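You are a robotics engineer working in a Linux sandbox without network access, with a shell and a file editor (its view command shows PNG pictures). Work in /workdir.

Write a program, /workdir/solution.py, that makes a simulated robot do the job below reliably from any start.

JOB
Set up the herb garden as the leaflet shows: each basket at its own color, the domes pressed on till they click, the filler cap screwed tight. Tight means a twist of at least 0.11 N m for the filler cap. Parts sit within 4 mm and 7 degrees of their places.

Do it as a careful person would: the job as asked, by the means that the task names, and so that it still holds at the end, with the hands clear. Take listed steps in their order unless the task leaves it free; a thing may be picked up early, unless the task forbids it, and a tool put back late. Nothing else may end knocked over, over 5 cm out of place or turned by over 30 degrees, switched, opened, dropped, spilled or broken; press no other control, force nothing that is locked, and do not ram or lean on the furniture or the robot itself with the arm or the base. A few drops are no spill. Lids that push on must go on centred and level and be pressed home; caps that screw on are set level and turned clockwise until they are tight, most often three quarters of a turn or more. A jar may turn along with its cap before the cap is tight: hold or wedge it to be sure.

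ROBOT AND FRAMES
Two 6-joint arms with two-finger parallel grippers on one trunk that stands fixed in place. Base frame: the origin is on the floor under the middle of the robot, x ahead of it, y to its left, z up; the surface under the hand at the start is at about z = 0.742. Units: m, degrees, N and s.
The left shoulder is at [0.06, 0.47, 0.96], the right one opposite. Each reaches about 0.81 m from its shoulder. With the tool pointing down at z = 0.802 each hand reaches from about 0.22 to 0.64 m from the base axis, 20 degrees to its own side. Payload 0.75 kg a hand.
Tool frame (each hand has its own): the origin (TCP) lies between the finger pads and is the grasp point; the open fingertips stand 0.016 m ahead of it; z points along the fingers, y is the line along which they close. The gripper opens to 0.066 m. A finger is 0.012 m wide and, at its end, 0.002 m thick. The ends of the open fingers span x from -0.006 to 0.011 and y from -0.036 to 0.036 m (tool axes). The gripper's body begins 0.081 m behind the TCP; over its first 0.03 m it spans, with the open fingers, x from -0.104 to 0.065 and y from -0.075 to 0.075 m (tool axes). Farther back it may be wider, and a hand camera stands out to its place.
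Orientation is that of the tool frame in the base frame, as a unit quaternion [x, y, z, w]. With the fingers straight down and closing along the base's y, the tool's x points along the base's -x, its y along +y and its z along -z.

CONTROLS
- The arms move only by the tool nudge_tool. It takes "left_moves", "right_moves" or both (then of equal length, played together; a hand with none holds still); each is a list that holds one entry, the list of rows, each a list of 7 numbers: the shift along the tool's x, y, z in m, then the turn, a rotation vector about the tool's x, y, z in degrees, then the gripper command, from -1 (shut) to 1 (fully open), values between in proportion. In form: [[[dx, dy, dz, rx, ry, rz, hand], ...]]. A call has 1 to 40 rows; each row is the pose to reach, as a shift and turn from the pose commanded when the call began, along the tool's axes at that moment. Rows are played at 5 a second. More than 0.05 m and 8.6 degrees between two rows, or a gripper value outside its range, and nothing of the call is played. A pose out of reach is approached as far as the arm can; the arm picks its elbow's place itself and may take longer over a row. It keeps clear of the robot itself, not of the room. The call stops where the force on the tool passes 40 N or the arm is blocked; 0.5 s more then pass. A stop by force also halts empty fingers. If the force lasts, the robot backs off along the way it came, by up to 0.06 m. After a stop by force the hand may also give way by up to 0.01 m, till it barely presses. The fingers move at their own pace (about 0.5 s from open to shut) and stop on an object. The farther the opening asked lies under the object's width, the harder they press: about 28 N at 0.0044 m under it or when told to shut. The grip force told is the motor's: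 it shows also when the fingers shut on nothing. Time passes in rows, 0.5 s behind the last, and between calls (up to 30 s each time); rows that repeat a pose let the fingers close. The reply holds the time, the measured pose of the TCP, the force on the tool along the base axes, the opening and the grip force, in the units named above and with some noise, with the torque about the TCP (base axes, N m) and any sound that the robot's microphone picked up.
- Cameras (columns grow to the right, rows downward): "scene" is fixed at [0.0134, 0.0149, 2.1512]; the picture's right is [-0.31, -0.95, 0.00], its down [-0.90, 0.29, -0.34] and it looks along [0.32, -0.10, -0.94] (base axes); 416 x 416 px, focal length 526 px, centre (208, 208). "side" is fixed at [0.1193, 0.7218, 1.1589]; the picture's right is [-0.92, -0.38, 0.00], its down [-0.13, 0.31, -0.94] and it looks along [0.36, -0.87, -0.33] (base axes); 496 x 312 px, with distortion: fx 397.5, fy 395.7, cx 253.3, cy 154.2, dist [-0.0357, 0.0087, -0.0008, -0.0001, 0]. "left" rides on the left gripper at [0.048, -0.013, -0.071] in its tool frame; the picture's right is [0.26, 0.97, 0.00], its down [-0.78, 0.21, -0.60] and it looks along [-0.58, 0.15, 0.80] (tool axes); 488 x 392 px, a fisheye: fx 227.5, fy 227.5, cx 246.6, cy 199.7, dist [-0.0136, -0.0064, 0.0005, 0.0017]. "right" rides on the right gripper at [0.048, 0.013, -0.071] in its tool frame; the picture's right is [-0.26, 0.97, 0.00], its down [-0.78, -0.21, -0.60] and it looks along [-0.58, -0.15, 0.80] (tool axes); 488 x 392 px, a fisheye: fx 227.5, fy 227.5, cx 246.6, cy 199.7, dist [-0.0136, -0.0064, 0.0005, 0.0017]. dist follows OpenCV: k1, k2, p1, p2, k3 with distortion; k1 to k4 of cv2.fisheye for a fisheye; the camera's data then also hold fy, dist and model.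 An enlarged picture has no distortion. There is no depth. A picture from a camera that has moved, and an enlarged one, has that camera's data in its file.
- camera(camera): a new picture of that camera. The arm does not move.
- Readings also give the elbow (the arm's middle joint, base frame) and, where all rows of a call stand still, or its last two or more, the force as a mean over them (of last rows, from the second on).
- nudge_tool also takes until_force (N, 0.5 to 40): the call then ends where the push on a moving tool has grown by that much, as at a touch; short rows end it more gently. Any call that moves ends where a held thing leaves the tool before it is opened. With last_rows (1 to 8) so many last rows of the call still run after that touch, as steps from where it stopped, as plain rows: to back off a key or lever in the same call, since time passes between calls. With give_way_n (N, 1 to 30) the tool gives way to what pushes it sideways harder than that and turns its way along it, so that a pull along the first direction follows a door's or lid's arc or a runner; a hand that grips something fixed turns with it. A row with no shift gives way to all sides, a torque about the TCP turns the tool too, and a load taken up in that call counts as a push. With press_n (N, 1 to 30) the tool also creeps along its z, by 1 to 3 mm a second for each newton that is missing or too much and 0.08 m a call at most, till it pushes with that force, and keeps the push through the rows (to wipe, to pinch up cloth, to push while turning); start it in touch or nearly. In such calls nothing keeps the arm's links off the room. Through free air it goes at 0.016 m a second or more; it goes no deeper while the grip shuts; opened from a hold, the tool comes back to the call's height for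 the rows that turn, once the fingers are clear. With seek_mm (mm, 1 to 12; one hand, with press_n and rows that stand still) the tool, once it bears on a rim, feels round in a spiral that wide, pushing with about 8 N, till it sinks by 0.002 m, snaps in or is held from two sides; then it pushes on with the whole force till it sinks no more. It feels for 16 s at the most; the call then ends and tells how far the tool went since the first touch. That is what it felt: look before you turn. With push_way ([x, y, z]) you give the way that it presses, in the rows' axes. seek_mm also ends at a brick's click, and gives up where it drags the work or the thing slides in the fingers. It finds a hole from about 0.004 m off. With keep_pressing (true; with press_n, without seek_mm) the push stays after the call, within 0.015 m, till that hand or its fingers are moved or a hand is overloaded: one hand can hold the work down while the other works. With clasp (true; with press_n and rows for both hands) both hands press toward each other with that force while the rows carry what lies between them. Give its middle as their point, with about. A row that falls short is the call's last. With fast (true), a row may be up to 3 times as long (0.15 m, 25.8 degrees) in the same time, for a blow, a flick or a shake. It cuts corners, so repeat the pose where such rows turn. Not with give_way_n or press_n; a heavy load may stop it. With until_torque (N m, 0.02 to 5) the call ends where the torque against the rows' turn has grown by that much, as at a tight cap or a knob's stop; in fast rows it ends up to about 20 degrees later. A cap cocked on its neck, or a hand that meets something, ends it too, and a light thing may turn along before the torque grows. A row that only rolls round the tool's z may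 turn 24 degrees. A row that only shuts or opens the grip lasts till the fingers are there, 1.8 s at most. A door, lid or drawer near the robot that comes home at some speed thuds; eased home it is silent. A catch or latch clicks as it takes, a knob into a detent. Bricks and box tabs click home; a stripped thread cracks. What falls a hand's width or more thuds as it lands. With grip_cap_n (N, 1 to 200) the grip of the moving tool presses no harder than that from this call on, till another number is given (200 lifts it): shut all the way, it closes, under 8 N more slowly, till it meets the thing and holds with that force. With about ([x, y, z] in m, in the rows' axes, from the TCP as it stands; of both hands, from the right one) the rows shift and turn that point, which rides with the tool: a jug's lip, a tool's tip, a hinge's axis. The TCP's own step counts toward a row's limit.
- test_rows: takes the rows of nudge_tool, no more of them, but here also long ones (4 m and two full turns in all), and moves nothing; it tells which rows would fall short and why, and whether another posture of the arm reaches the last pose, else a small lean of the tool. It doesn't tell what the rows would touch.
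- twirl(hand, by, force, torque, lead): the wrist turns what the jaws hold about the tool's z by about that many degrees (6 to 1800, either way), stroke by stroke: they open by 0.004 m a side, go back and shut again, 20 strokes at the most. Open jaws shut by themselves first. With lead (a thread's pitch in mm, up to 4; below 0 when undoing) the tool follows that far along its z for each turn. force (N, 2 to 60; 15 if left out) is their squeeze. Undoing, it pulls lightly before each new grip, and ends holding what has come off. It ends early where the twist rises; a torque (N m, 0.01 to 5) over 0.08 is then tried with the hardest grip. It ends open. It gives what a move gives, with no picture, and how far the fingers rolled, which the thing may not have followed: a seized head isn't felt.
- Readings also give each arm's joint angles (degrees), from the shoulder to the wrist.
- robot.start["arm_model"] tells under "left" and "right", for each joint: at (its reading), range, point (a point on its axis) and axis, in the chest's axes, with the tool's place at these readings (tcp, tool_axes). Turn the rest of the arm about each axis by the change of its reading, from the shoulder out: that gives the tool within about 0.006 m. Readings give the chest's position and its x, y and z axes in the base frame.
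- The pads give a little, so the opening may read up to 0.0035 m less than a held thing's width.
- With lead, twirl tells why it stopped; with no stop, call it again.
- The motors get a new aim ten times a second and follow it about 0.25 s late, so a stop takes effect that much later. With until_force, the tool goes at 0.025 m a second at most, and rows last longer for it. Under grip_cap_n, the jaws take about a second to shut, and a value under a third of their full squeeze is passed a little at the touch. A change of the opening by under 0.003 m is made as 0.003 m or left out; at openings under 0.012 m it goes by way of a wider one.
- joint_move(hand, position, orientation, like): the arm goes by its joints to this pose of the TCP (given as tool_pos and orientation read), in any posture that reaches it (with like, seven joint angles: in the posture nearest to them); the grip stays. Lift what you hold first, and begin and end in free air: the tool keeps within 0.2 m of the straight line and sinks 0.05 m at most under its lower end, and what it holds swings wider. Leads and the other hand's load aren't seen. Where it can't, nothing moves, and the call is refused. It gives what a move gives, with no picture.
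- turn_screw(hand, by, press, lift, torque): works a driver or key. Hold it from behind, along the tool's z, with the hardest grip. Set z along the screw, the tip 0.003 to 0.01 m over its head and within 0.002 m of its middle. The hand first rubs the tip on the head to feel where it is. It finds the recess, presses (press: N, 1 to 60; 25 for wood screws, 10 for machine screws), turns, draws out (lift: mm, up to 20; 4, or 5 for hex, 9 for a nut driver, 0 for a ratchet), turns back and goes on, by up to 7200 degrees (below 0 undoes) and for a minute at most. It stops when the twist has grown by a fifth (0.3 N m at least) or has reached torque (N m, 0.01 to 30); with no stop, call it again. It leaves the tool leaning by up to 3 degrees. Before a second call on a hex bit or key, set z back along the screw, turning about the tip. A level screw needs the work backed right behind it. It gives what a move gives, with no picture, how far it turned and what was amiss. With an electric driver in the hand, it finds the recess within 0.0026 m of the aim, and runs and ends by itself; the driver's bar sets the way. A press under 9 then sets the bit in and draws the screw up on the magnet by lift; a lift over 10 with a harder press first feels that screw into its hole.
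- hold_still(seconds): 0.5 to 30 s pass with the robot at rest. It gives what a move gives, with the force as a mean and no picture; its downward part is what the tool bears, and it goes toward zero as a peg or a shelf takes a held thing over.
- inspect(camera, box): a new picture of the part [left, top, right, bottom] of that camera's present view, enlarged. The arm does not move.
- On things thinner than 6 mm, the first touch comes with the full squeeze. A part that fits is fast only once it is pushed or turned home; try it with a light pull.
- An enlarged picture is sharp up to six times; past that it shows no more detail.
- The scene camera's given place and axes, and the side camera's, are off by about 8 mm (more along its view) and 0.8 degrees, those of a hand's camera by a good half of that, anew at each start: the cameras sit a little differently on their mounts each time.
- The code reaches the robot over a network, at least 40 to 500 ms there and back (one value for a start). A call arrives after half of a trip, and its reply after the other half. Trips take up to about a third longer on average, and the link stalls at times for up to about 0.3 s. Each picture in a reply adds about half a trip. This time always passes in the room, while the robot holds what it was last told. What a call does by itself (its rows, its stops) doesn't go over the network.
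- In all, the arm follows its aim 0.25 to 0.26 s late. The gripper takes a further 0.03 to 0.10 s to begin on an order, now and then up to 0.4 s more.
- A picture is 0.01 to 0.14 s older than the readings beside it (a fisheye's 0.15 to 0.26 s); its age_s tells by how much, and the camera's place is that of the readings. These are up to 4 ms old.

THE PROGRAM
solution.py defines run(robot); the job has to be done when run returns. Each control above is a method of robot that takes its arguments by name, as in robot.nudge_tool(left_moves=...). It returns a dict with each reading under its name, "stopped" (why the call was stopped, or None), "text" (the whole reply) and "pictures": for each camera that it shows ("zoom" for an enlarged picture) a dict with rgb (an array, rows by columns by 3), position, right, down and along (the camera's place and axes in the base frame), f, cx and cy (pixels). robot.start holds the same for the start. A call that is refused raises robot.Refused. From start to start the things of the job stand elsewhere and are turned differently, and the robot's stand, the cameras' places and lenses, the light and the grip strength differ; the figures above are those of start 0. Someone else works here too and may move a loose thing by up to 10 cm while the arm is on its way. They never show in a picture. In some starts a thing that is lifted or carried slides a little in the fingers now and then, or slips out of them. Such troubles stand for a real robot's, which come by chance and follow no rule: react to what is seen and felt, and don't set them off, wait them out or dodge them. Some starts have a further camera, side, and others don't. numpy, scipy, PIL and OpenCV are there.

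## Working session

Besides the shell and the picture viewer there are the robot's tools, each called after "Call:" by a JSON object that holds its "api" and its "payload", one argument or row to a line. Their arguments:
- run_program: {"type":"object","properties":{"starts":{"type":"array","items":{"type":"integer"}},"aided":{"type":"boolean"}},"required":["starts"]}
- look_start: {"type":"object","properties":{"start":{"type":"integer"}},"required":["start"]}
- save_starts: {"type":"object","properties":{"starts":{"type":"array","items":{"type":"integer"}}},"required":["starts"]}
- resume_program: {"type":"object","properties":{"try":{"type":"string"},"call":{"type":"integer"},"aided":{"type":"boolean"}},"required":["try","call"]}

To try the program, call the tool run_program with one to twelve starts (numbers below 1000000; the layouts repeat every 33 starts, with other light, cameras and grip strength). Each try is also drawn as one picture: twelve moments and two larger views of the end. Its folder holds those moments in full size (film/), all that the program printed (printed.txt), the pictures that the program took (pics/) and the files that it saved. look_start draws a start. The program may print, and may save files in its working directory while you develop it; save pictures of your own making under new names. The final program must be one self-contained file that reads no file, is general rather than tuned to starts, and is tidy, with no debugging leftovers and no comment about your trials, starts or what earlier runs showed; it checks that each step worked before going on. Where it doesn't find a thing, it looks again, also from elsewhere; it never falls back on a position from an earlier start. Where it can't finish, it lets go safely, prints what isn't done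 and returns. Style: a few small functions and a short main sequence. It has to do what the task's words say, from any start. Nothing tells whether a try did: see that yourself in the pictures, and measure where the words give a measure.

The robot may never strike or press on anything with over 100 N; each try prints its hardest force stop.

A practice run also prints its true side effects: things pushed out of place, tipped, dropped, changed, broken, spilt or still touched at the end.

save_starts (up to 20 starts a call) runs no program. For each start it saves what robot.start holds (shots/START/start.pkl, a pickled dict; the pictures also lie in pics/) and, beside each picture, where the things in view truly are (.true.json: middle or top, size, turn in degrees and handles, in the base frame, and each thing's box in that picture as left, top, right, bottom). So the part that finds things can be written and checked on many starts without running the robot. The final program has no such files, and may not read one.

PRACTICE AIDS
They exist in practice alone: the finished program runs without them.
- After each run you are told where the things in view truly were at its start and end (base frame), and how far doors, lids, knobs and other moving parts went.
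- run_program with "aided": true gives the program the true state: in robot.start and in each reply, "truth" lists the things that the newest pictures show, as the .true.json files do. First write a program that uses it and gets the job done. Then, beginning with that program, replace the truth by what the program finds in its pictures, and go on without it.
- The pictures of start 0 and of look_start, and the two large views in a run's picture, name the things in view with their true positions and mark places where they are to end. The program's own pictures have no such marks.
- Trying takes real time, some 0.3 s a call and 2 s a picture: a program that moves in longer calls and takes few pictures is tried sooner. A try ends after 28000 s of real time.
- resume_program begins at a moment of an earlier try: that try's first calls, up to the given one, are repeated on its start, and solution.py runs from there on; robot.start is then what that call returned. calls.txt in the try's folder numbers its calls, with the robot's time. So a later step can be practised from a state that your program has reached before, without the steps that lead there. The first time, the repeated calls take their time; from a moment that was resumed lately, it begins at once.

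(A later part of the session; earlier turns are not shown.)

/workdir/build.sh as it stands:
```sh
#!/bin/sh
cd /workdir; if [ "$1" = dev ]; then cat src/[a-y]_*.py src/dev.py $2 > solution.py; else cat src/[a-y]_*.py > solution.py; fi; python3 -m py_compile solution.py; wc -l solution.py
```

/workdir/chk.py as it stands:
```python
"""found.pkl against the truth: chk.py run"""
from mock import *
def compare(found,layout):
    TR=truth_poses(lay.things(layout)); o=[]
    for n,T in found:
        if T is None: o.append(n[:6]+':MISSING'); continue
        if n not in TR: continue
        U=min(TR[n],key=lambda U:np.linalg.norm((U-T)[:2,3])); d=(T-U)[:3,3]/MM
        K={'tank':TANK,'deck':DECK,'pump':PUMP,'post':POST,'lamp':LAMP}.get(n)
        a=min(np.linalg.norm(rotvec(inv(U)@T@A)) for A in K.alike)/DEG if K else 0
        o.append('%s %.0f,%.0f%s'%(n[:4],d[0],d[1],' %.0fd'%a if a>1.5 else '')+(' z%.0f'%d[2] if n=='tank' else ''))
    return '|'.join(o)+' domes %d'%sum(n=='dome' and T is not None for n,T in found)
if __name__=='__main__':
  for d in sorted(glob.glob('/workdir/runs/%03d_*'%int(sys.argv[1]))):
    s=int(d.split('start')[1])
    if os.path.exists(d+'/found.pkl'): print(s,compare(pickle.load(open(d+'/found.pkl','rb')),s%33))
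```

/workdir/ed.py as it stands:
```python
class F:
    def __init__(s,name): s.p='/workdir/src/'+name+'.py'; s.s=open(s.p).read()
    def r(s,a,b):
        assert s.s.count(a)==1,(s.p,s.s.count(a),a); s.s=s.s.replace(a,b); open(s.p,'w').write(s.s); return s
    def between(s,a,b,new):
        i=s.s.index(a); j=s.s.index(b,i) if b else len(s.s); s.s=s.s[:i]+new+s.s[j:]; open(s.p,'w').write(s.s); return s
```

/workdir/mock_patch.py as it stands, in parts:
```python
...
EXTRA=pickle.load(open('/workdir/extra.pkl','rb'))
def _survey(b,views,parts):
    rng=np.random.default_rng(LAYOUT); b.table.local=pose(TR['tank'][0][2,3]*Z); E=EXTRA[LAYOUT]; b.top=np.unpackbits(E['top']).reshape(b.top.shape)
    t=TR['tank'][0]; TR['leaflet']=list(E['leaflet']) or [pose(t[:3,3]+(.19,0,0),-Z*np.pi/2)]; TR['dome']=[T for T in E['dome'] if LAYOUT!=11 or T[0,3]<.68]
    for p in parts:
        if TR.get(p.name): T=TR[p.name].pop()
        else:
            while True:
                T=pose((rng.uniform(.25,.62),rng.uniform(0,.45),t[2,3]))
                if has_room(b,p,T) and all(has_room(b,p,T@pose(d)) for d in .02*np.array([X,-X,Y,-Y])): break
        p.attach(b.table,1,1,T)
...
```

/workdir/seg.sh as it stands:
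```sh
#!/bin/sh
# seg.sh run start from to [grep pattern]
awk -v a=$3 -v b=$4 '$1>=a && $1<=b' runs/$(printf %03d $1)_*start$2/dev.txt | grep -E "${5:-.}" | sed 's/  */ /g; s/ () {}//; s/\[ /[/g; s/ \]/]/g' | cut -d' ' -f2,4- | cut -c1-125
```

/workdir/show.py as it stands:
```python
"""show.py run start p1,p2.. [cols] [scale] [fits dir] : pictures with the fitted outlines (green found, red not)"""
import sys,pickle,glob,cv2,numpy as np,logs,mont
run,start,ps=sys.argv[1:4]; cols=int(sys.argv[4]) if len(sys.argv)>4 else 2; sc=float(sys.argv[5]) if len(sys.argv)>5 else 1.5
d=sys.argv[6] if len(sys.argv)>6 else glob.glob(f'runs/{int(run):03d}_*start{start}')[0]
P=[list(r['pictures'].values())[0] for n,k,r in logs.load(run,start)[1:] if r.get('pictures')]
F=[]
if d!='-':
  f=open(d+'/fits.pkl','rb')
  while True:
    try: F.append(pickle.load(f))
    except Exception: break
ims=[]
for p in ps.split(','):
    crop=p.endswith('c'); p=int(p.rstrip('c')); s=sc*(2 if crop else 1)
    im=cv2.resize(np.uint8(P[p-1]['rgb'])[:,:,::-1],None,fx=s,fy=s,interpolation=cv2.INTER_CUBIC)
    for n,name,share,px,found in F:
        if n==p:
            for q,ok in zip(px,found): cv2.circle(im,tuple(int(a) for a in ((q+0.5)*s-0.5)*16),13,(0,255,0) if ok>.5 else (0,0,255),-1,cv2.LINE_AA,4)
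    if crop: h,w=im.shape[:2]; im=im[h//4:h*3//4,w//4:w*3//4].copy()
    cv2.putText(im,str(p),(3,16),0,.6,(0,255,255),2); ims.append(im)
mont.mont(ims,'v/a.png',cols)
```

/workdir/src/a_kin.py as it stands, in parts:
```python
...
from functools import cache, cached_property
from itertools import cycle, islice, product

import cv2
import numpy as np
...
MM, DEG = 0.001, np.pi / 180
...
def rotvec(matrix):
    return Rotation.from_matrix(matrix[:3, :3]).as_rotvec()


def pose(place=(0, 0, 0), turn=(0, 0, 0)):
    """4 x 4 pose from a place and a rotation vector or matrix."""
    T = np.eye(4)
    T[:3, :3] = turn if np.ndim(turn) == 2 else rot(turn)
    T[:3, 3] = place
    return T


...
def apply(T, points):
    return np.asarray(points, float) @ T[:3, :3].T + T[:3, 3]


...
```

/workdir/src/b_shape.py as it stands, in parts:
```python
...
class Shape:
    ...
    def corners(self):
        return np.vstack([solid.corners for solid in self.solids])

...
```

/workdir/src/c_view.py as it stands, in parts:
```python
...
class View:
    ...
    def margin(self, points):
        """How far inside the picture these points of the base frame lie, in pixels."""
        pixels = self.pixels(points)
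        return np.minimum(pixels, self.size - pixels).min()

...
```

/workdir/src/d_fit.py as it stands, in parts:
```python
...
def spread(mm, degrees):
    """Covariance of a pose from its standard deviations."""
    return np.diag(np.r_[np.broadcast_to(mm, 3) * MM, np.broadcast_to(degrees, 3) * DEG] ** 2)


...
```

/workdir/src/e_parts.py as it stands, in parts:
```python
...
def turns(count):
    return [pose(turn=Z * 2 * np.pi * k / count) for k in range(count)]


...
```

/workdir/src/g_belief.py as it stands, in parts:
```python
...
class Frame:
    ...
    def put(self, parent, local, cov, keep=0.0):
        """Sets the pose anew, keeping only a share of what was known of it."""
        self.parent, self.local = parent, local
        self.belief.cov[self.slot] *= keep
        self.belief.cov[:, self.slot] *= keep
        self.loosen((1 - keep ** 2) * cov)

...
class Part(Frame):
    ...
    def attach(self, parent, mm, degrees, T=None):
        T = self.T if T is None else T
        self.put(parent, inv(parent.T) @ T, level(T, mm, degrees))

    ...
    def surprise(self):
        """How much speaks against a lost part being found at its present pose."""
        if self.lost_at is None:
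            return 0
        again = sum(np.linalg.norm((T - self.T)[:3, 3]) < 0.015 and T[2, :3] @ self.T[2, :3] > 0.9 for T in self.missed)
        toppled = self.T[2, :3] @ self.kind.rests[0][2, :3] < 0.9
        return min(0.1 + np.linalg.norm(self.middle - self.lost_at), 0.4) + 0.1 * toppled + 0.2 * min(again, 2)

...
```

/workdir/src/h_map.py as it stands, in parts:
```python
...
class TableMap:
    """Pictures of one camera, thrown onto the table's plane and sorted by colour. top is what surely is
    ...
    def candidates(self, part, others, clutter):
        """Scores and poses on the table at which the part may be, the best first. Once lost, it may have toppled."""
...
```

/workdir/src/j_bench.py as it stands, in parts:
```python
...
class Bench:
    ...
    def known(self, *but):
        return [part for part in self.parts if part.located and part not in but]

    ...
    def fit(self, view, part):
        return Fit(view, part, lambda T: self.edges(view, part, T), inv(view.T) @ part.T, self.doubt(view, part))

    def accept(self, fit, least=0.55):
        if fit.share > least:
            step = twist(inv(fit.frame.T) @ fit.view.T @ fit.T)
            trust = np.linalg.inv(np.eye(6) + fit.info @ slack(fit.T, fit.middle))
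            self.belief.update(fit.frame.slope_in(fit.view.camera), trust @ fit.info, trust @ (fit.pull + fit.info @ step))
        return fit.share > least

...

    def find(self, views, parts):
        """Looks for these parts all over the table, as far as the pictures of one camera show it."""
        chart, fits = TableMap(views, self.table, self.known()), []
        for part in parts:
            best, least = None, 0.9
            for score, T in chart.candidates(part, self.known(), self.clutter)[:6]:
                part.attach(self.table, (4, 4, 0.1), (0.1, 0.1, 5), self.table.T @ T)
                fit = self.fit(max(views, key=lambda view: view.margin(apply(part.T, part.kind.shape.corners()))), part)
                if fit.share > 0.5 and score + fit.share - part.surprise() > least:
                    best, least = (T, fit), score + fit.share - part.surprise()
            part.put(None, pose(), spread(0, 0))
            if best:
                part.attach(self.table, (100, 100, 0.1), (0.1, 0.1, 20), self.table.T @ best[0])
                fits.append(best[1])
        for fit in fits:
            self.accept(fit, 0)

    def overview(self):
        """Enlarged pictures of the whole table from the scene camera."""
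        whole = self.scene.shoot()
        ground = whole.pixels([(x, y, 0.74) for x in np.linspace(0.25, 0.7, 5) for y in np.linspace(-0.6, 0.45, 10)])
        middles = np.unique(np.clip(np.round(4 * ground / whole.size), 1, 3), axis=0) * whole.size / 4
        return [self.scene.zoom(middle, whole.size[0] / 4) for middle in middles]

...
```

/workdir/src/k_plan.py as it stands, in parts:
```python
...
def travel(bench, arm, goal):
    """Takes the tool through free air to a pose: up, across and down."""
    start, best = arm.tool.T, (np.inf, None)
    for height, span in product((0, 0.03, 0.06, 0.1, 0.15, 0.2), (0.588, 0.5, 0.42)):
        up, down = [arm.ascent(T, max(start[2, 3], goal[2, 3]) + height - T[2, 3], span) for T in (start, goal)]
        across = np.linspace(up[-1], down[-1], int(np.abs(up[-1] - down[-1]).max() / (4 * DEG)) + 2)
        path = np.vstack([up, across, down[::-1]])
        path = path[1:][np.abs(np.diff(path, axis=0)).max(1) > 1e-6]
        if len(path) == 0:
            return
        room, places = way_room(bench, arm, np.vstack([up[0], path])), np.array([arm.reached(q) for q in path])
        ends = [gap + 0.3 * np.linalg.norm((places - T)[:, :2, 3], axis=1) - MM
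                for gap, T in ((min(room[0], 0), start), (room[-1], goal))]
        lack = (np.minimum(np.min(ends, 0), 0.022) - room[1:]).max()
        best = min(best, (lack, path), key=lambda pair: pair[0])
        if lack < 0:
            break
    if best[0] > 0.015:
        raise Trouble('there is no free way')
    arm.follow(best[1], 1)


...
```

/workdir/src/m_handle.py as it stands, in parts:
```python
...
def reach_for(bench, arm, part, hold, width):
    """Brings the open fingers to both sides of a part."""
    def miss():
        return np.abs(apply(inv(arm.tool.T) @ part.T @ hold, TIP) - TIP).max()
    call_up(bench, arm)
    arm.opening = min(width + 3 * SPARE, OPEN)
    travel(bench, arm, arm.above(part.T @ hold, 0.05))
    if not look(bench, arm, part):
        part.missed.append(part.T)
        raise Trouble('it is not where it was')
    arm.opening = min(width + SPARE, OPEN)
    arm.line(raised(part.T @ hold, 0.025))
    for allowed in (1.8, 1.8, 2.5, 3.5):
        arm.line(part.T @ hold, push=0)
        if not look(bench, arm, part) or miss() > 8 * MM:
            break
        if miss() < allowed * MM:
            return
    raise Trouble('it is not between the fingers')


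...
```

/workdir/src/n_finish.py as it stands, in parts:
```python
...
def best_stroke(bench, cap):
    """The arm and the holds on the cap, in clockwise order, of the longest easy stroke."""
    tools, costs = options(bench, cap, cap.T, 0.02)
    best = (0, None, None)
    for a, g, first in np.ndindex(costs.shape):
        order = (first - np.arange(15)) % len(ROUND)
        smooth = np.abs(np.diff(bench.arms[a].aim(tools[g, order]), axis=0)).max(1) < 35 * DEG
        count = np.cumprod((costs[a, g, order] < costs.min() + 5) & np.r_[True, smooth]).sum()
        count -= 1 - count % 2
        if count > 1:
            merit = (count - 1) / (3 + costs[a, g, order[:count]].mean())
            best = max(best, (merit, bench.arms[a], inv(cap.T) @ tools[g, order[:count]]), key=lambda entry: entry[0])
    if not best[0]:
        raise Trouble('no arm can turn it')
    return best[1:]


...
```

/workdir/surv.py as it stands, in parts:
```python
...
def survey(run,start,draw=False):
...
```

```bash
cd /workdir && sed -i 's/or miss() > 8 \* MM/or miss() > 11 * MM/' src/m_handle.py && sh seg.sh 18 39 36 50 "PLAN|travel|line|grip|TROUB|right pump"; cat mockall.sh; time sh mockall.sh 2>&1 | cut -c1-150
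```

```text
36 p19 PLAN pump [0.22 -0.29] right tilt 0 width 0.01 stop None
37 p19 travel right [0.23 -0.29 0.83] miss [0.56 -1.48 0.63] q [48. -1. 140. -3. 42. 40.]
38 p20 fit right pump 0.72 85 m 1.16 [6.1 -4.3 -0.3 0.3 0.3 -2.8]
39 p20 line right miss [-0.99 0.25 -0.94] [-0.04 0.06 -0.12] F [1.4, 2.1, 4.1] w 20.0
40 p20 line right miss [-0.43 0.16 0.05] [-0.33 0.12 0.08] F [2.0, 1.0, 3.6] w 20.0 () {'push': 0}
41 p21 fit right pump 0.74 72 m 1.12 [0.1 -0.1 0. -0. 0. 0.2]
42 p21 grip (0, 28) w 8.1 26.3
44 p22 fit right pump 0.87 45 m 1.16 [10.4 5.1 2. 6.5 -13.4 3.7]
45 p22 travel right [0.44 -0.06 0.82] miss [-1.12 -2.49 -4.38] q [52. 62. 36. -15. 92. -60.]
46 p23 fit right pump 0.84 37 m 1.15 [-7. -2. 7.4 -2.1 10. -0.8]
46 p23 TROUBLE it is out of reach
49 p23 travel right [0.42 -0.45 0.8] miss [2.69 -0.72 -0.98] q [3. 34. 96. -1. 75. -2.]
50 p24 fit right pump 0.77 34 m 1.05 [-5.6 0.5 6.7 1.1 9.7 0.3]
cd /workdir; (python3 mock.py $(seq 0 16) > v/m1.txt 2>&1 &  python3 mock.py $(seq 17 32) > v/m2.txt 2>&1; wait); cat v/m1.txt v/m2.txt | sed 's/ calls.*cpu//' | cut -c1-260
Traceback (most recent call last):
  File "/workdir/src/y_main.py", line 66, in run
    look_around(bench)
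    ~~~~~~~~~~~^^^^^^^
  File "/workdir/src/l_look.py", line 57, in look_around
    bench.find(overview, [part for part in bench.parts if not part.located])
    ~~~~~~~~~~^^^^^^^^^^^^^^^^^^^^^^^^^^^^^^^^^^^^^^^^^^^^^^^^^^^^^^^^^^^^^^
  File "<string>", line 5, in _survey
IndexError: list index out of range
Traceback (most recent call last):
  File "/workdir/src/y_main.py", line 66, in run
    look_around(bench)
    ~~~~~~~~~~~^^^^^^^
  File "/workdir/src/l_look.py", line 57, in look_around
    bench.find(overview, [part for part in bench.parts if not part.located])
    ~~~~~~~~~~^^^^^^^^^^^^^^^^^^^^^^^^^^^^^^^^^^^^^^^^^^^^^^^^^^^^^^^^^^^^^^
  File "<string>", line 5, in _survey
IndexError: list index out of range
Traceback (most recent call last):
  File "/workdir/src/y_main.py", line 66, in run
    look_around(bench)
    ~~~~~~~~~~~^^^^^^^
  File "/workdir/src/l_look.py", line 57, in look_around
    bench.find(overview, [part for part in bench.parts if not part.located])
    ~~~~~~~~~~^^^^^^^^^^^^^^^^^^^^^^^^^^^^^^^^^^^^^^^^^^^^^^^^^^^^^^^^^^^^^^
  File "<string>", line 5, in _survey
IndexError: list index out of range
Traceback (most recent call last):
  File "/workdir/src/y_main.py", line 66, in run
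    look_around(bench)
    ~~~~~~~~~~~^^^^^^^
  File "/workdir/src/l_look.py", line 57, in look_around
    bench.find(overview, [part for part in bench.parts if not part.located])
    ~~~~~~~~~~^^^^^^^^^^^^^^^^^^^^^^^^^^^^^^^^^^^^^^^^^^^^^^^^^^^^^^^^^^^^^^
  File "<string>", line 5, in _survey
IndexError: list index out of range
Traceback (most recent call last):
  File "/workdir/src/y_main.py", line 66, in run
    look_around(bench)
    ~~~~~~~~~~~^^^^^^^
  File "/workdir/src/l_look.py", line 57, in look_around
    bench.find(overview, [part for part in bench.parts if not part.located])
    ~~~~~~~~~~^^^^^^^^^^^^^^^^^^^^^^^^^^^^^^^^^^^^^^^^^^^^^^^^^^^^^^^^^^^^^^
  File "<string>", line 5, in _survey
IndexError: list index out of range
Traceback (most recent call last):
  File "/workdir/src/y_main.py", line 66, in run
    look_around(bench)
    ~~~~~~~~~~~^^^^^^^
  File "/workdir/src/l_look.py", line 57, in look_around
    bench.find(overview, [part for part in bench.parts if not part.located])
    ~~~~~~~~~~^^^^^^^^^^^^^^^^^^^^^^^^^^^^^^^^^^^^^^^^^^^^^^^^^^^^^^^^^^^^^^
  File "<string>", line 5, in _survey
IndexError: list index out of range
Traceback (most recent call last):
  File "/workdir/src/y_main.py", line 66, in run
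    look_around(bench)
    ~~~~~~~~~~~^^^^^^^
  File "/workdir/src/l_look.py", line 57, in look_around
    bench.find(overview, [part for part in bench.parts if not part.located])
    ~~~~~~~~~~^^^^^^^^^^^^^^^^^^^^^^^^^^^^^^^^^^^^^^^^^^^^^^^^^^^^^^^^^^^^^^
  File "<string>", line 5, in _survey
IndexError: list index out of range
Traceback (most recent call last):
  File "/workdir/src/y_main.py", line 66, in run
    look_around(bench)
    ~~~~~~~~~~~^^^^^^^
  File "/workdir/src/l_look.py", line 57, in look_around
    bench.find(overview, [part for part in bench.parts if not part.located])
    ~~~~~~~~~~^^^^^^^^^^^^^^^^^^^^^^^^^^^^^^^^^^^^^^^^^^^^^^^^^^^^^^^^^^^^^^
  File "<string>", line 5, in _survey
IndexError: list index out of range
Traceback (most recent call last):
  File "/workdir/src/y_main.py", line 66, in run
    look_around(bench)
    ~~~~~~~~~~~^^^^^^^
  File "/workdir/src/l_look.py", line 57, in look_around
    bench.find(overview, [part for part in bench.parts if not part.located])
    ~~~~~~~~~~^^^^^^^^^^^^^^^^^^^^^^^^^^^^^^^^^^^^^^^^^^^^^^^^^^^^^^^^^^^^^^
  File "<string>", line 5, in _survey
IndexError: list index out of range
Traceback (most recent call last):
  File "/workdir/src/y_main.py", line 66, in run
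    look_around(bench)
    ~~~~~~~~~~~^^^^^^^
  File "/workdir/src/l_look.py", line 57, in look_around
    bench.find(overview, [part for part in bench.parts if not part.located])
    ~~~~~~~~~~^^^^^^^^^^^^^^^^^^^^^^^^^^^^^^^^^^^^^^^^^^^^^^^^^^^^^^^^^^^^^^
  File "<string>", line 5, in _survey
IndexError: list index out of range
Traceback (most recent call last):
  File "/workdir/src/y_main.py", line 66, in run
    look_around(bench)
    ~~~~~~~~~~~^^^^^^^
  File "/workdir/src/l_look.py", line 57, in look_around
    bench.find(overview, [part for part in bench.parts if not part.located])
    ~~~~~~~~~~^^^^^^^^^^^^^^^^^^^^^^^^^^^^^^^^^^^^^^^^^^^^^^^^^^^^^^^^^^^^^^
  File "<string>", line 5, in _survey
IndexError: list index out of range
Traceback (most recent call last):
  File "/workdir/src/y_main.py", line 66, in run
    look_around(bench)
    ~~~~~~~~~~~^^^^^^^
  File "/workdir/src/l_look.py", line 57, in look_around
    bench.find(overview, [part for part in bench.parts if not part.located])
    ~~~~~~~~~~^^^^^^^^^^^^^^^^^^^^^^^^^^^^^^^^^^^^^^^^^^^^^^^^^^^^^^^^^^^^^^
  File "<string>", line 5, in _survey
IndexError: list index out of range
Traceback (most recent call last):
  File "/workdir/src/y_main.py", line 66, in run
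    look_around(bench)
    ~~~~~~~~~~~^^^^^^^
  File "/workdir/src/l_look.py", line 57, in look_around
    bench.find(overview, [part for part in bench.parts if not part.located])
    ~~~~~~~~~~^^^^^^^^^^^^^^^^^^^^^^^^^^^^^^^^^^^^^^^^^^^^^^^^^^^^^^^^^^^^^^
  File "<string>", line 5, in _survey
IndexError: list index out of range
Traceback (most recent call last):
  File "/workdir/src/y_main.py", line 66, in run
    look_around(bench)
    ~~~~~~~~~~~^^^^^^^
  File "/workdir/src/l_look.py", line 57, in look_around
    bench.find(overview, [part for part in bench.parts if not part.located])
    ~~~~~~~~~~^^^^^^^^^^^^^^^^^^^^^^^^^^^^^^^^^^^^^^^^^^^^^^^^^^^^^^^^^^^^^^
  File "<string>", line 5, in _survey
IndexError: list index out of range
Traceback (most recent call last):
  File "/workdir/src/y_main.py", line 66, in run
    look_around(bench)
    ~~~~~~~~~~~^^^^^^^
  File "/workdir/src/l_look.py", line 57, in look_around
    bench.find(overview, [part for part in bench.parts if not part.located])
    ~~~~~~~~~~^^^^^^^^^^^^^^^^^^^^^^^^^^^^^^^^^^^^^^^^^^^^^^^^^^^^^^^^^^^^^^
  File "<string>", line 5, in _survey
IndexError: list index out of range
Traceback (most recent call last):
  File "/workdir/src/y_main.py", line 66, in run
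    look_around(bench)
    ~~~~~~~~~~~^^^^^^^
  File "/workdir/src/l_look.py", line 57, in look_around
    bench.find(overview, [part for part in bench.parts if not part.located])
    ~~~~~~~~~~^^^^^^^^^^^^^^^^^^^^^^^^^^^^^^^^^^^^^^^^^^^^^^^^^^^^^^^^^^^^^^
  File "<string>", line 5, in _survey
IndexError: list index out of range
Traceback (most recent call last):
  File "/workdir/src/y_main.py", line 66, in run
    look_around(bench)
    ~~~~~~~~~~~^^^^^^^
  File "/workdir/src/l_look.py", line 57, in look_around
    bench.find(overview, [part for part in bench.parts if not part.located])
    ~~~~~~~~~~^^^^^^^^^^^^^^^^^^^^^^^^^^^^^^^^^^^^^^^^^^^^^^^^^^^^^^^^^^^^^^
  File "<string>", line 5, in _survey
IndexError: list index out of range
layout 0 t 63 0
layout 1 t 62 0
layout 2 t 64 0
layout 3 t 62 0
layout 4 t 61 0
layout 5 t 63 0
layout 6 t 63 0
layout 7 t 63 0
layout 8 t 62 0
layout 9 t 62 0
layout 10 t 62 0
layout 11 t 61 0
layout 12 t 63 0
layout 13 t 63 0
layout 14 t 64 0
layout 15 t 62 0
layout 16 t 63 0
Traceback (most recent call last):
  File "/workdir/src/y_main.py", line 66, in run
    look_around(bench)
    ~~~~~~~~~~~^^^^^^^
  File "/workdir/src/l_look.py", line 57, in look_around
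    bench.find(overview, [part for part in bench.parts if not part.located])
    ~~~~~~~~~~^^^^^^^^^^^^^^^^^^^^^^^^^^^^^^^^^^^^^^^^^^^^^^^^^^^^^^^^^^^^^^
  File "<string>", line 5, in _survey
IndexError: list index out of range
Traceback (most recent call last):
  File "/workdir/src/y_main.py", line 66, in run
    look_around(bench)
    ~~~~~~~~~~~^^^^^^^
  File "/workdir/src/l_look.py", line 57, in look_around
    bench.find(overview, [part for part in bench.parts if not part.located])
    ~~~~~~~~~~^^^^^^^^^^^^^^^^^^^^^^^^^^^^^^^^^^^^^^^^^^^^^^^^^^^^^^^^^^^^^^
  File "<string>", line 5, in _survey
IndexError: list index out of range
Traceback (most recent call last):
  File "/workdir/src/y_main.py", line 66, in run
    look_around(bench)
    ~~~~~~~~~~~^^^^^^^
  File "/workdir/src/l_look.py", line 57, in look_around
    bench.find(overview, [part for part in bench.parts if not part.located])
    ~~~~~~~~~~^^^^^^^^^^^^^^^^^^^^^^^^^^^^^^^^^^^^^^^^^^^^^^^^^^^^^^^^^^^^^^
  File "<string>", line 5, in _survey
IndexError: list index out of range
Traceback (most recent call last):
  File "/workdir/src/y_main.py", line 66, in run
    look_around(bench)
    ~~~~~~~~~~~^^^^^^^
  File "/workdir/src/l_look.py", line 57, in look_around
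    bench.find(overview, [part for part in bench.parts if not part.located])
    ~~~~~~~~~~^^^^^^^^^^^^^^^^^^^^^^^^^^^^^^^^^^^^^^^^^^^^^^^^^^^^^^^^^^^^^^
  File "<string>", line 5, in _survey
IndexError: list index out of range
Traceback (most recent call last):
  File "/workdir/src/y_main.py", line 66, in run
    look_around(bench)
    ~~~~~~~~~~~^^^^^^^
  File "/workdir/src/l_look.py", line 57, in look_around
    bench.find(overview, [part for part in bench.parts if not part.located])
    ~~~~~~~~~~^^^^^^^^^^^^^^^^^^^^^^^^^^^^^^^^^^^^^^^^^^^^^^^^^^^^^^^^^^^^^^
  File "<string>", line 5, in _survey
IndexError: list index out of range
Traceback (most recent call last):
  File "/workdir/src/y_main.py", line 66, in run
    look_around(bench)
    ~~~~~~~~~~~^^^^^^^
  File "/workdir/src/l_look.py", line 57, in look_around
    bench.find(overview, [part for part in bench.parts if not part.located])
    ~~~~~~~~~~^^^^^^^^^^^^^^^^^^^^^^^^^^^^^^^^^^^^^^^^^^^^^^^^^^^^^^^^^^^^^^
  File "<string>", line 5, in _survey
IndexError: list index out of range
Traceback (most recent call last):
  File "/workdir/src/y_main.py", line 66, in run
    look_around(bench)
    ~~~~~~~~~~~^^^^^^^
  File "/workdir/src/l_look.py", line 57, in look_around
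    bench.find(overview, [part for part in bench.parts if not part.located])
    ~~~~~~~~~~^^^^^^^^^^^^^^^^^^^^^^^^^^^^^^^^^^^^^^^^^^^^^^^^^^^^^^^^^^^^^^
  File "<string>", line 5, in _survey
IndexError: list index out of range
Traceback (most recent call last):
  File "/workdir/src/y_main.py", line 66, in run
    look_around(bench)
    ~~~~~~~~~~~^^^^^^^
  File "/workdir/src/l_look.py", line 57, in look_around
    bench.find(overview, [part for part in bench.parts if not part.located])
    ~~~~~~~~~~^^^^^^^^^^^^^^^^^^^^^^^^^^^^^^^^^^^^^^^^^^^^^^^^^^^^^^^^^^^^^^
  File "<string>", line 5, in _survey
IndexError: list index out of range
Traceback (most recent call last):
  File "/workdir/src/y_main.py", line 66, in run
    look_around(bench)
    ~~~~~~~~~~~^^^^^^^
  File "/workdir/src/l_look.py", line 57, in look_around
    bench.find(overview, [part for part in bench.parts if not part.located])
    ~~~~~~~~~~^^^^^^^^^^^^^^^^^^^^^^^^^^^^^^^^^^^^^^^^^^^^^^^^^^^^^^^^^^^^^^
  File "<string>", line 5, in _survey
IndexError: list index out of range
Traceback (most recent call last):
  File "/workdir/src/y_main.py", line 66, in run
    look_around(bench)
    ~~~~~~~~~~~^^^^^^^
  File "/workdir/src/l_look.py", line 57, in look_around
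    bench.find(overview, [part for part in bench.parts if not part.located])
    ~~~~~~~~~~^^^^^^^^^^^^^^^^^^^^^^^^^^^^^^^^^^^^^^^^^^^^^^^^^^^^^^^^^^^^^^
  File "<string>", line 5, in _survey
IndexError: list index out of range
Traceback (most recent call last):
  File "/workdir/src/y_main.py", line 66, in run
    look_around(bench)
    ~~~~~~~~~~~^^^^^^^
  File "/workdir/src/l_look.py", line 57, in look_around
    bench.find(overview, [part for part in bench.parts if not part.located])
    ~~~~~~~~~~^^^^^^^^^^^^^^^^^^^^^^^^^^^^^^^^^^^^^^^^^^^^^^^^^^^^^^^^^^^^^^
  File "<string>", line 5, in _survey
IndexError: list index out of range
Traceback (most recent call last):
  File "/workdir/src/y_main.py", line 66, in run
    look_around(bench)
    ~~~~~~~~~~~^^^^^^^
  File "/workdir/src/l_look.py", line 57, in look_around
    bench.find(overview, [part for part in bench.parts if not part.located])
    ~~~~~~~~~~^^^^^^^^^^^^^^^^^^^^^^^^^^^^^^^^^^^^^^^^^^^^^^^^^^^^^^^^^^^^^^
  File "<string>", line 5, in _survey
IndexError: list index out of range
Traceback (most recent call last):
  File "/workdir/src/y_main.py", line 66, in run
    look_around(bench)
    ~~~~~~~~~~~^^^^^^^
  File "/workdir/src/l_look.py", line 57, in look_around
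    bench.find(overview, [part for part in bench.parts if not part.located])
    ~~~~~~~~~~^^^^^^^^^^^^^^^^^^^^^^^^^^^^^^^^^^^^^^^^^^^^^^^^^^^^^^^^^^^^^^
  File "<string>", line 5, in _survey
IndexError: list index out of range
Traceback (most recent call last):
  File "/workdir/src/y_main.py", line 66, in run
    look_around(bench)
    ~~~~~~~~~~~^^^^^^^
  File "/workdir/src/l_look.py", line 57, in look_around
    bench.find(overview, [part for part in bench.parts if not part.located])
    ~~~~~~~~~~^^^^^^^^^^^^^^^^^^^^^^^^^^^^^^^^^^^^^^^^^^^^^^^^^^^^^^^^^^^^^^
  File "<string>", line 5, in _survey
IndexError: list index out of range
Traceback (most recent call last):
  File "/workdir/src/y_main.py", line 66, in run
    look_around(bench)
    ~~~~~~~~~~~^^^^^^^
  File "/workdir/src/l_look.py", line 57, in look_around
    bench.find(overview, [part for part in bench.parts if not part.located])
    ~~~~~~~~~~^^^^^^^^^^^^^^^^^^^^^^^^^^^^^^^^^^^^^^^^^^^^^^^^^^^^^^^^^^^^^^
  File "<string>", line 5, in _survey
IndexError: list index out of range
Traceback (most recent call last):
  File "/workdir/src/y_main.py", line 66, in run
    look_around(bench)
    ~~~~~~~~~~~^^^^^^^
  File "/workdir/src/l_look.py", line 57, in look_around
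    bench.find(overview, [part for part in bench.parts if not part.located])
    ~~~~~~~~~~^^^^^^^^^^^^^^^^^^^^^^^^^^^^^^^^^^^^^^^^^^^^^^^^^^^^^^^^^^^^^^
  File "<string>", line 5, in _survey
IndexError: list index out of range
layout 17 t 63 0
layout 18 t 63 0
layout 19 t 62 0
layout 20 t 63 0
layout 21 t 63 0
layout 22 t 63 0
layout 23 t 64 0
layout 24 t 63 0
layout 25 t 63 0
layout 26 t 64 0
layout 27 t 63 0
layout 28 t 62 0
layout 29 t 62 0
layout 30 t 63 0
layout 31 t 63 0
layout 32 t 62 0
real	0m6.775s
user	0m12.806s
sys	0m0.230s
```

```bash
cd /workdir && sed -i 's/^def _survey(b,views,parts):/def _survey(b,views,parts):\n    if not parts: return/' mock_patch.py && sed -i 's/| cut -c1-260/| cut -c1-260 | head -45/' mockall.sh && sh mockall.sh 2>&1 | sed 's/STROKE [^|]*|//; s/deck [^|]*STOP[^|]*|//g; s/FETCH [^|]*|//g' | grep -v "^layout" | cut -c1-150; python3 show.py 18 39 21c,22c,23c,24c 4 0.8
```

```text
(no output)
```

View /workdir/v/a.png

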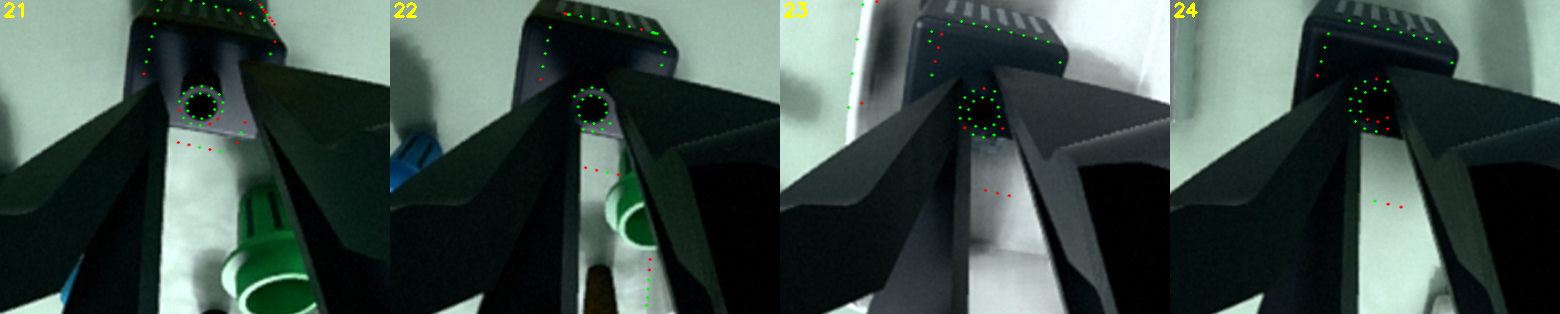

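```bash
cd /workdir && cat > t.py <<'E'
from surv import *
b,c,v=survey(18,39,True)
p=b.pump; p.put(None,pose(),spread(0,0))
for s,T in c.candidates(p,b.known(),b.clutter)[:6]:
  for U in turns(4)[:2]:
    p.attach(b.table,(4,4,.1),(.1,.1,5),b.table.T@T@U)
    f=b.fit(max(v,key=lambda w:w.margin(apply(p.T,p.kind.shape.corners()))),p); W=f.view.T@f.T
    print(round(s,2),T[:2,3],round(rotvec(T@U)[2]/DEG),'%.2f %.2f'%(f.share,f.merit),round(rotvec(W)[2]/DEG))
im=cv2.imread('v/a.png'); i,j=419-65,799-278; cv2.imwrite('v/a.png',cv2.resize(np.hstack([im[i-40:i+40,j-50:j+50],im[i+380:i+460,j-50:j+50]]),None,fx=4,fy=4))
E
python3 t.py; cat src/d_fit.py
```

```text
0.42 [ 0.23 -0.3 ] 105 0.65 0.67 100
0.42 [ 0.23 -0.3 ] -165 0.60 0.59 -169
0.42 [ 0.23 -0.3 ] -75 0.57 0.64 -82
0.42 [ 0.23 -0.3 ] 15 0.61 0.54 19
0.4 [ 0.22 -0.3 ] 158 0.61 0.75 162
0.4 [ 0.22 -0.3 ] -113 0.92 1.23 -109
0.4 [ 0.22 -0.3 ] -22 0.64 0.76 -19
0.4 [ 0.22 -0.3 ] 68 0.92 1.22 71
0.36 [ 0.34 -0.08] 52 0.51 0.45 54
0.36 [ 0.34 -0.08] 142 0.60 0.30 140
0.36 [ 0.34 -0.08] -128 0.50 0.40 -125
0.36 [ 0.34 -0.08] -38 0.58 0.43 -44


# ---------------------------------------------------------------- fitting outlines

def twist(T):
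    return np.r_[T[:3, 3], rotvec(T)]


def moved(T, step):
    """The pose T after a small shift and turn along its own axes."""
    return T @ pose(step[:3], step[3:])


def carry(T):
    """Takes a small shift and turn in T's axes into those of the frame that T is given in."""
    A = np.zeros((6, 6))
    A[:3, :3] = A[3:, 3:] = T[:3, :3]
    A[:3, 3:] = np.cross(T[:3, 3], T[:3, :3].T).T
    return A


def spread(mm, degrees):
    """Covariance of a pose from its standard deviations."""
    return np.diag(np.r_[np.broadcast_to(mm, 3) * MM, np.broadcast_to(degrees, 3) * DEG] ** 2)


def slopes(view, points, normals, T):
    """How far each edge point moves along its normal, in pixels, for each small change of T."""
    local = apply(T, points)
    shifts = view.project(local[:, None] + 1e-5 * T[:3, :3].T) - view.project(local)[:, None]
    linear = (shifts * normals[:, None]).sum(2) / 1e-5
    return np.hstack([linear, np.cross(points, linear)])


def search(view, edges, T, cov):
    """The pose within the spread cov around T at which most edge points lie on a colour step."""
    edges = edges[::len(edges) // 150 + 1]
    pixels, normals = view.outline(edges, T)
    root = np.linalg.cholesky(cov + 1e-14 * np.eye(6))
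    J = slopes(view, edges[:, :3], normals, T) @ root
    reach = int(np.clip(3.5 * np.linalg.norm(J, axis=1).max() + 3, 4, 70))
    offsets, strengths = view.steps(pixels, normals, edges[:, 9], reach)
    marks = np.sqrt(np.clip((strengths - 0.008) / 0.06, 0, 1)).astype(np.float32)
    _, sizes, axes = np.linalg.svd(J / np.sqrt(len(J)), full_matrices=False)
    rows, rng = np.arange(len(edges)), np.random.default_rng(0)
    best, width, count = np.zeros((1, 6)), np.inf, 3000
    for blur in np.maximum(sizes[0] / np.array([5, 8, 14, 25, 50]), 0.7):
        soft = np.minimum(cv2.GaussianBlur(marks, (0, 1), 2 * blur) * 5 * blur, 1)
        soft = soft - 0.5 * np.minimum(cv2.GaussianBlur(marks, (0, 1), 8 * blur) * 5 * blur, 1)
        noise = rng.standard_normal((count, len(sizes))) * np.minimum(width / (sizes + 1e-9), 1.2 if count > 1500 else 0.4)
        tries = np.vstack([best, best[rng.integers(len(best), size=count)] + noise @ axes])
        columns = np.clip((2 * tries @ J.T + marks.shape[1] / 2).astype(int), 0, marks.shape[1] - 1)
        scores = soft[rows, columns].mean(1) - 0.004 * (tries ** 2).sum(1)
        best, width, count = tries[np.argsort(-scores)[:30]], blur, 1000
    return moved(T, root @ best[0])


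def stretches(pixels, normals):
    """How much of the outline each edge point stands for; edges that fall together count once."""
    gaps = pixels - pixels[:, None]
    in_line = (np.abs((gaps * normals[:, None]).sum(2)) < 1.5) & (np.abs(normals @ normals.T) > 0.9)
    return 1 / (in_line * np.exp(-(gaps ** 2).sum(2) / 128)).sum(1)


class Fit:
    """Pose T of a part in a camera, found from a guess with the spread cov.

    share is the part of its outline that was found, and merit ranks fits of one part in one picture. info is the
    inverse covariance that the picture alone gives, pull the step from T to the picture's own best pose, times info.
    """

    def __init__(self, view, frame, edges_at, guess, cov):
        self.view, self.frame, self.T = view, frame, guess
        self.share, self.merit, self.count, self.middle = 0.0, -np.inf, 0, np.zeros(3)
        edges = edges_at(guess)
        if len(edges) < 8:
            return
        T, prior = search(view, edges, guess, cov), np.linalg.inv(cov + 1e-14 * np.eye(6))
        for reach in (3, 2, 1.2):
            edges = edges_at(T)
            if len(edges) < 8:
                return
            pixels, normals = view.outline(edges, T)
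            J = slopes(view, edges[:, :3], normals, T)
            grain = np.hypot(0.45, 0.2 * MM * np.linalg.norm(J[:, :3], axis=1))
            offsets, strengths = view.steps(pixels, normals, edges[:, 9], 3 * reach * grain.max())
            rows, step = np.arange(len(edges)), np.zeros(6)
            for _ in range(3):
                gaps = (offsets - (J @ step)[:, None]) / grain[:, None]
                pick = (np.minimum(strengths, 0.1) * np.exp(-0.25 * (gaps / reach) ** 2)).argmax(1)
                gap, clear = gaps[rows, pick], np.clip(strengths[rows, pick] / 0.015 - 0.5, 0, 1)
                weights = clear / (1 + (gap / reach) ** 2) ** 2 / grain ** 2 * min(0.5, 40 / len(edges))
                info, pull = J.T @ (J * weights[:, None]), J.T @ (weights * offsets[rows, pick])
                step = np.linalg.solve(info + prior, pull + prior @ twist(inv(T) @ guess))
            T = moved(T, step)
        self.T, self.info, self.pull, self.count = T, info, pull - info @ step, len(edges)
        self.pixels, self.middle, self.found = pixels, edges[:, :3].mean(0), clear * (np.abs(gap) < 2)
        lengths = stretches(pixels, normals)
        hits = np.sqrt(np.clip((strengths[rows, pick] - 0.008) / 0.03, 1e-6, 1)) * np.exp(-(gap / 1.7) ** 2)
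        self.share, self.merit = self.found @ lengths / lengths.sum(), np.log(hits @ lengths / np.sqrt(lengths.sum()) + 1e-9)


def wide_fit(view, frame, edges_at, cov, tries):
    """The best fit from several starts within a spread that is too wide for one; a far one has less merit."""
    def worth(fit):
        off = twist(inv(guess) @ fit.T)
        return fit.merit - 0.06 * np.sqrt(off @ np.linalg.solve(cov, off))
    guess = inv(view.T) @ frame.T
    edges = edges_at(guess)
    fits = [Fit(view, frame, lambda T: edges[::len(edges) // 300 + 1], moved(guess, step * (k > 0)), cov / 6)
            for k, step in enumerate(np.random.default_rng(0).multivariate_normal(np.zeros(6), cov, tries))]
    fit = Fit(view, frame, edges_at, max(fits, key=worth).T, cov / 16)
    fit.merit = worth(fit)
    return fit
```

View /workdir/v/a.png

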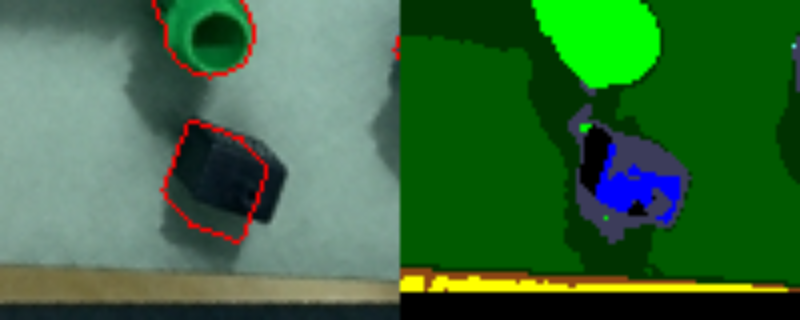

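```bash
cd /workdir && cat > t.py <<'E'
from ed import F
F('j_bench').between("    def find(","    def overview(",'''    def find(self, views, parts):
        """Looks for these parts all over the table, as far as the pictures of one camera show it."""
        def trial(score, T):
            part.attach(self.table, (4, 4, 0.1), (0.1, 0.1, 5), self.table.T @ T)
            fit = self.fit(max(views, key=lambda view: view.margin(apply(part.T, part.kind.shape.corners()))), part)
            return (fit.share > 0.5) * (score + fit.share - part.surprise()), score, T, fit
        chart, fits = TableMap(views, self.table, self.known()), []
        for part in parts:
            trials = [trial(*candidate) for candidate in chart.candidates(part, self.known(), self.clutter)[:6]]
            worth, score, T, fit = max(trials, key=itemgetter(0), default=(0,) * 4)
            if trials and fit.share < 0.85 and not part.kind.round:
                trials += [trial(score - 0.15, pose(T[:3, 3]) @ U @ pose(turn=T[:3, :3])) for U in turns(18)]
                worth, score, T, fit = max(trials, key=itemgetter(0))
            part.put(None, pose(), spread(0, 0))
            if worth > 0.9:
                part.attach(self.table, (100, 100, 0.1), (0.1, 0.1, 20), self.table.T @ T)
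                fits.append(fit)
        for fit in fits:
            self.accept(fit, 0)

''')
F('a_kin').r("import cycle, islice, product\n","import cycle, islice, product\nfrom operator import itemgetter\n")
E
python3 t.py; sed -i 's/key=lambda pair: pair\[0\]/key=itemgetter(0)/; s/key=lambda entry: entry\[0\]/key=itemgetter(0)/' src/*.py; python3 - <<'E'
from surv import *
b,c,v=survey(18,39); print(rotvec(b.pump.T)/DEG,[p.name for p in b.parts if not p.located])
E
./build.sh dev
cat > sum.sh <<'E'
#!/bin/sh
# sum.sh run : troubles and pictures per part
for d in runs/$(printf %03d $1)_*; do echo "== ${d##*start}"; grep -E "PLACED|TROUBLE|FOUND|TEXT|END" $d/dev.txt | grep -vE "heard: snap" | awk '/PLACED/{p=substr($3,2); printf "%s:%d ", substr($5,1,3), p-q; q=p; next} {$2=""; printf "{%s} ", substr($0,1,75)} END{print ""}'; done
E
chmod +x sum.sh
```

```text
[-0.    0.02 71.55] []
2002 solution.py
```

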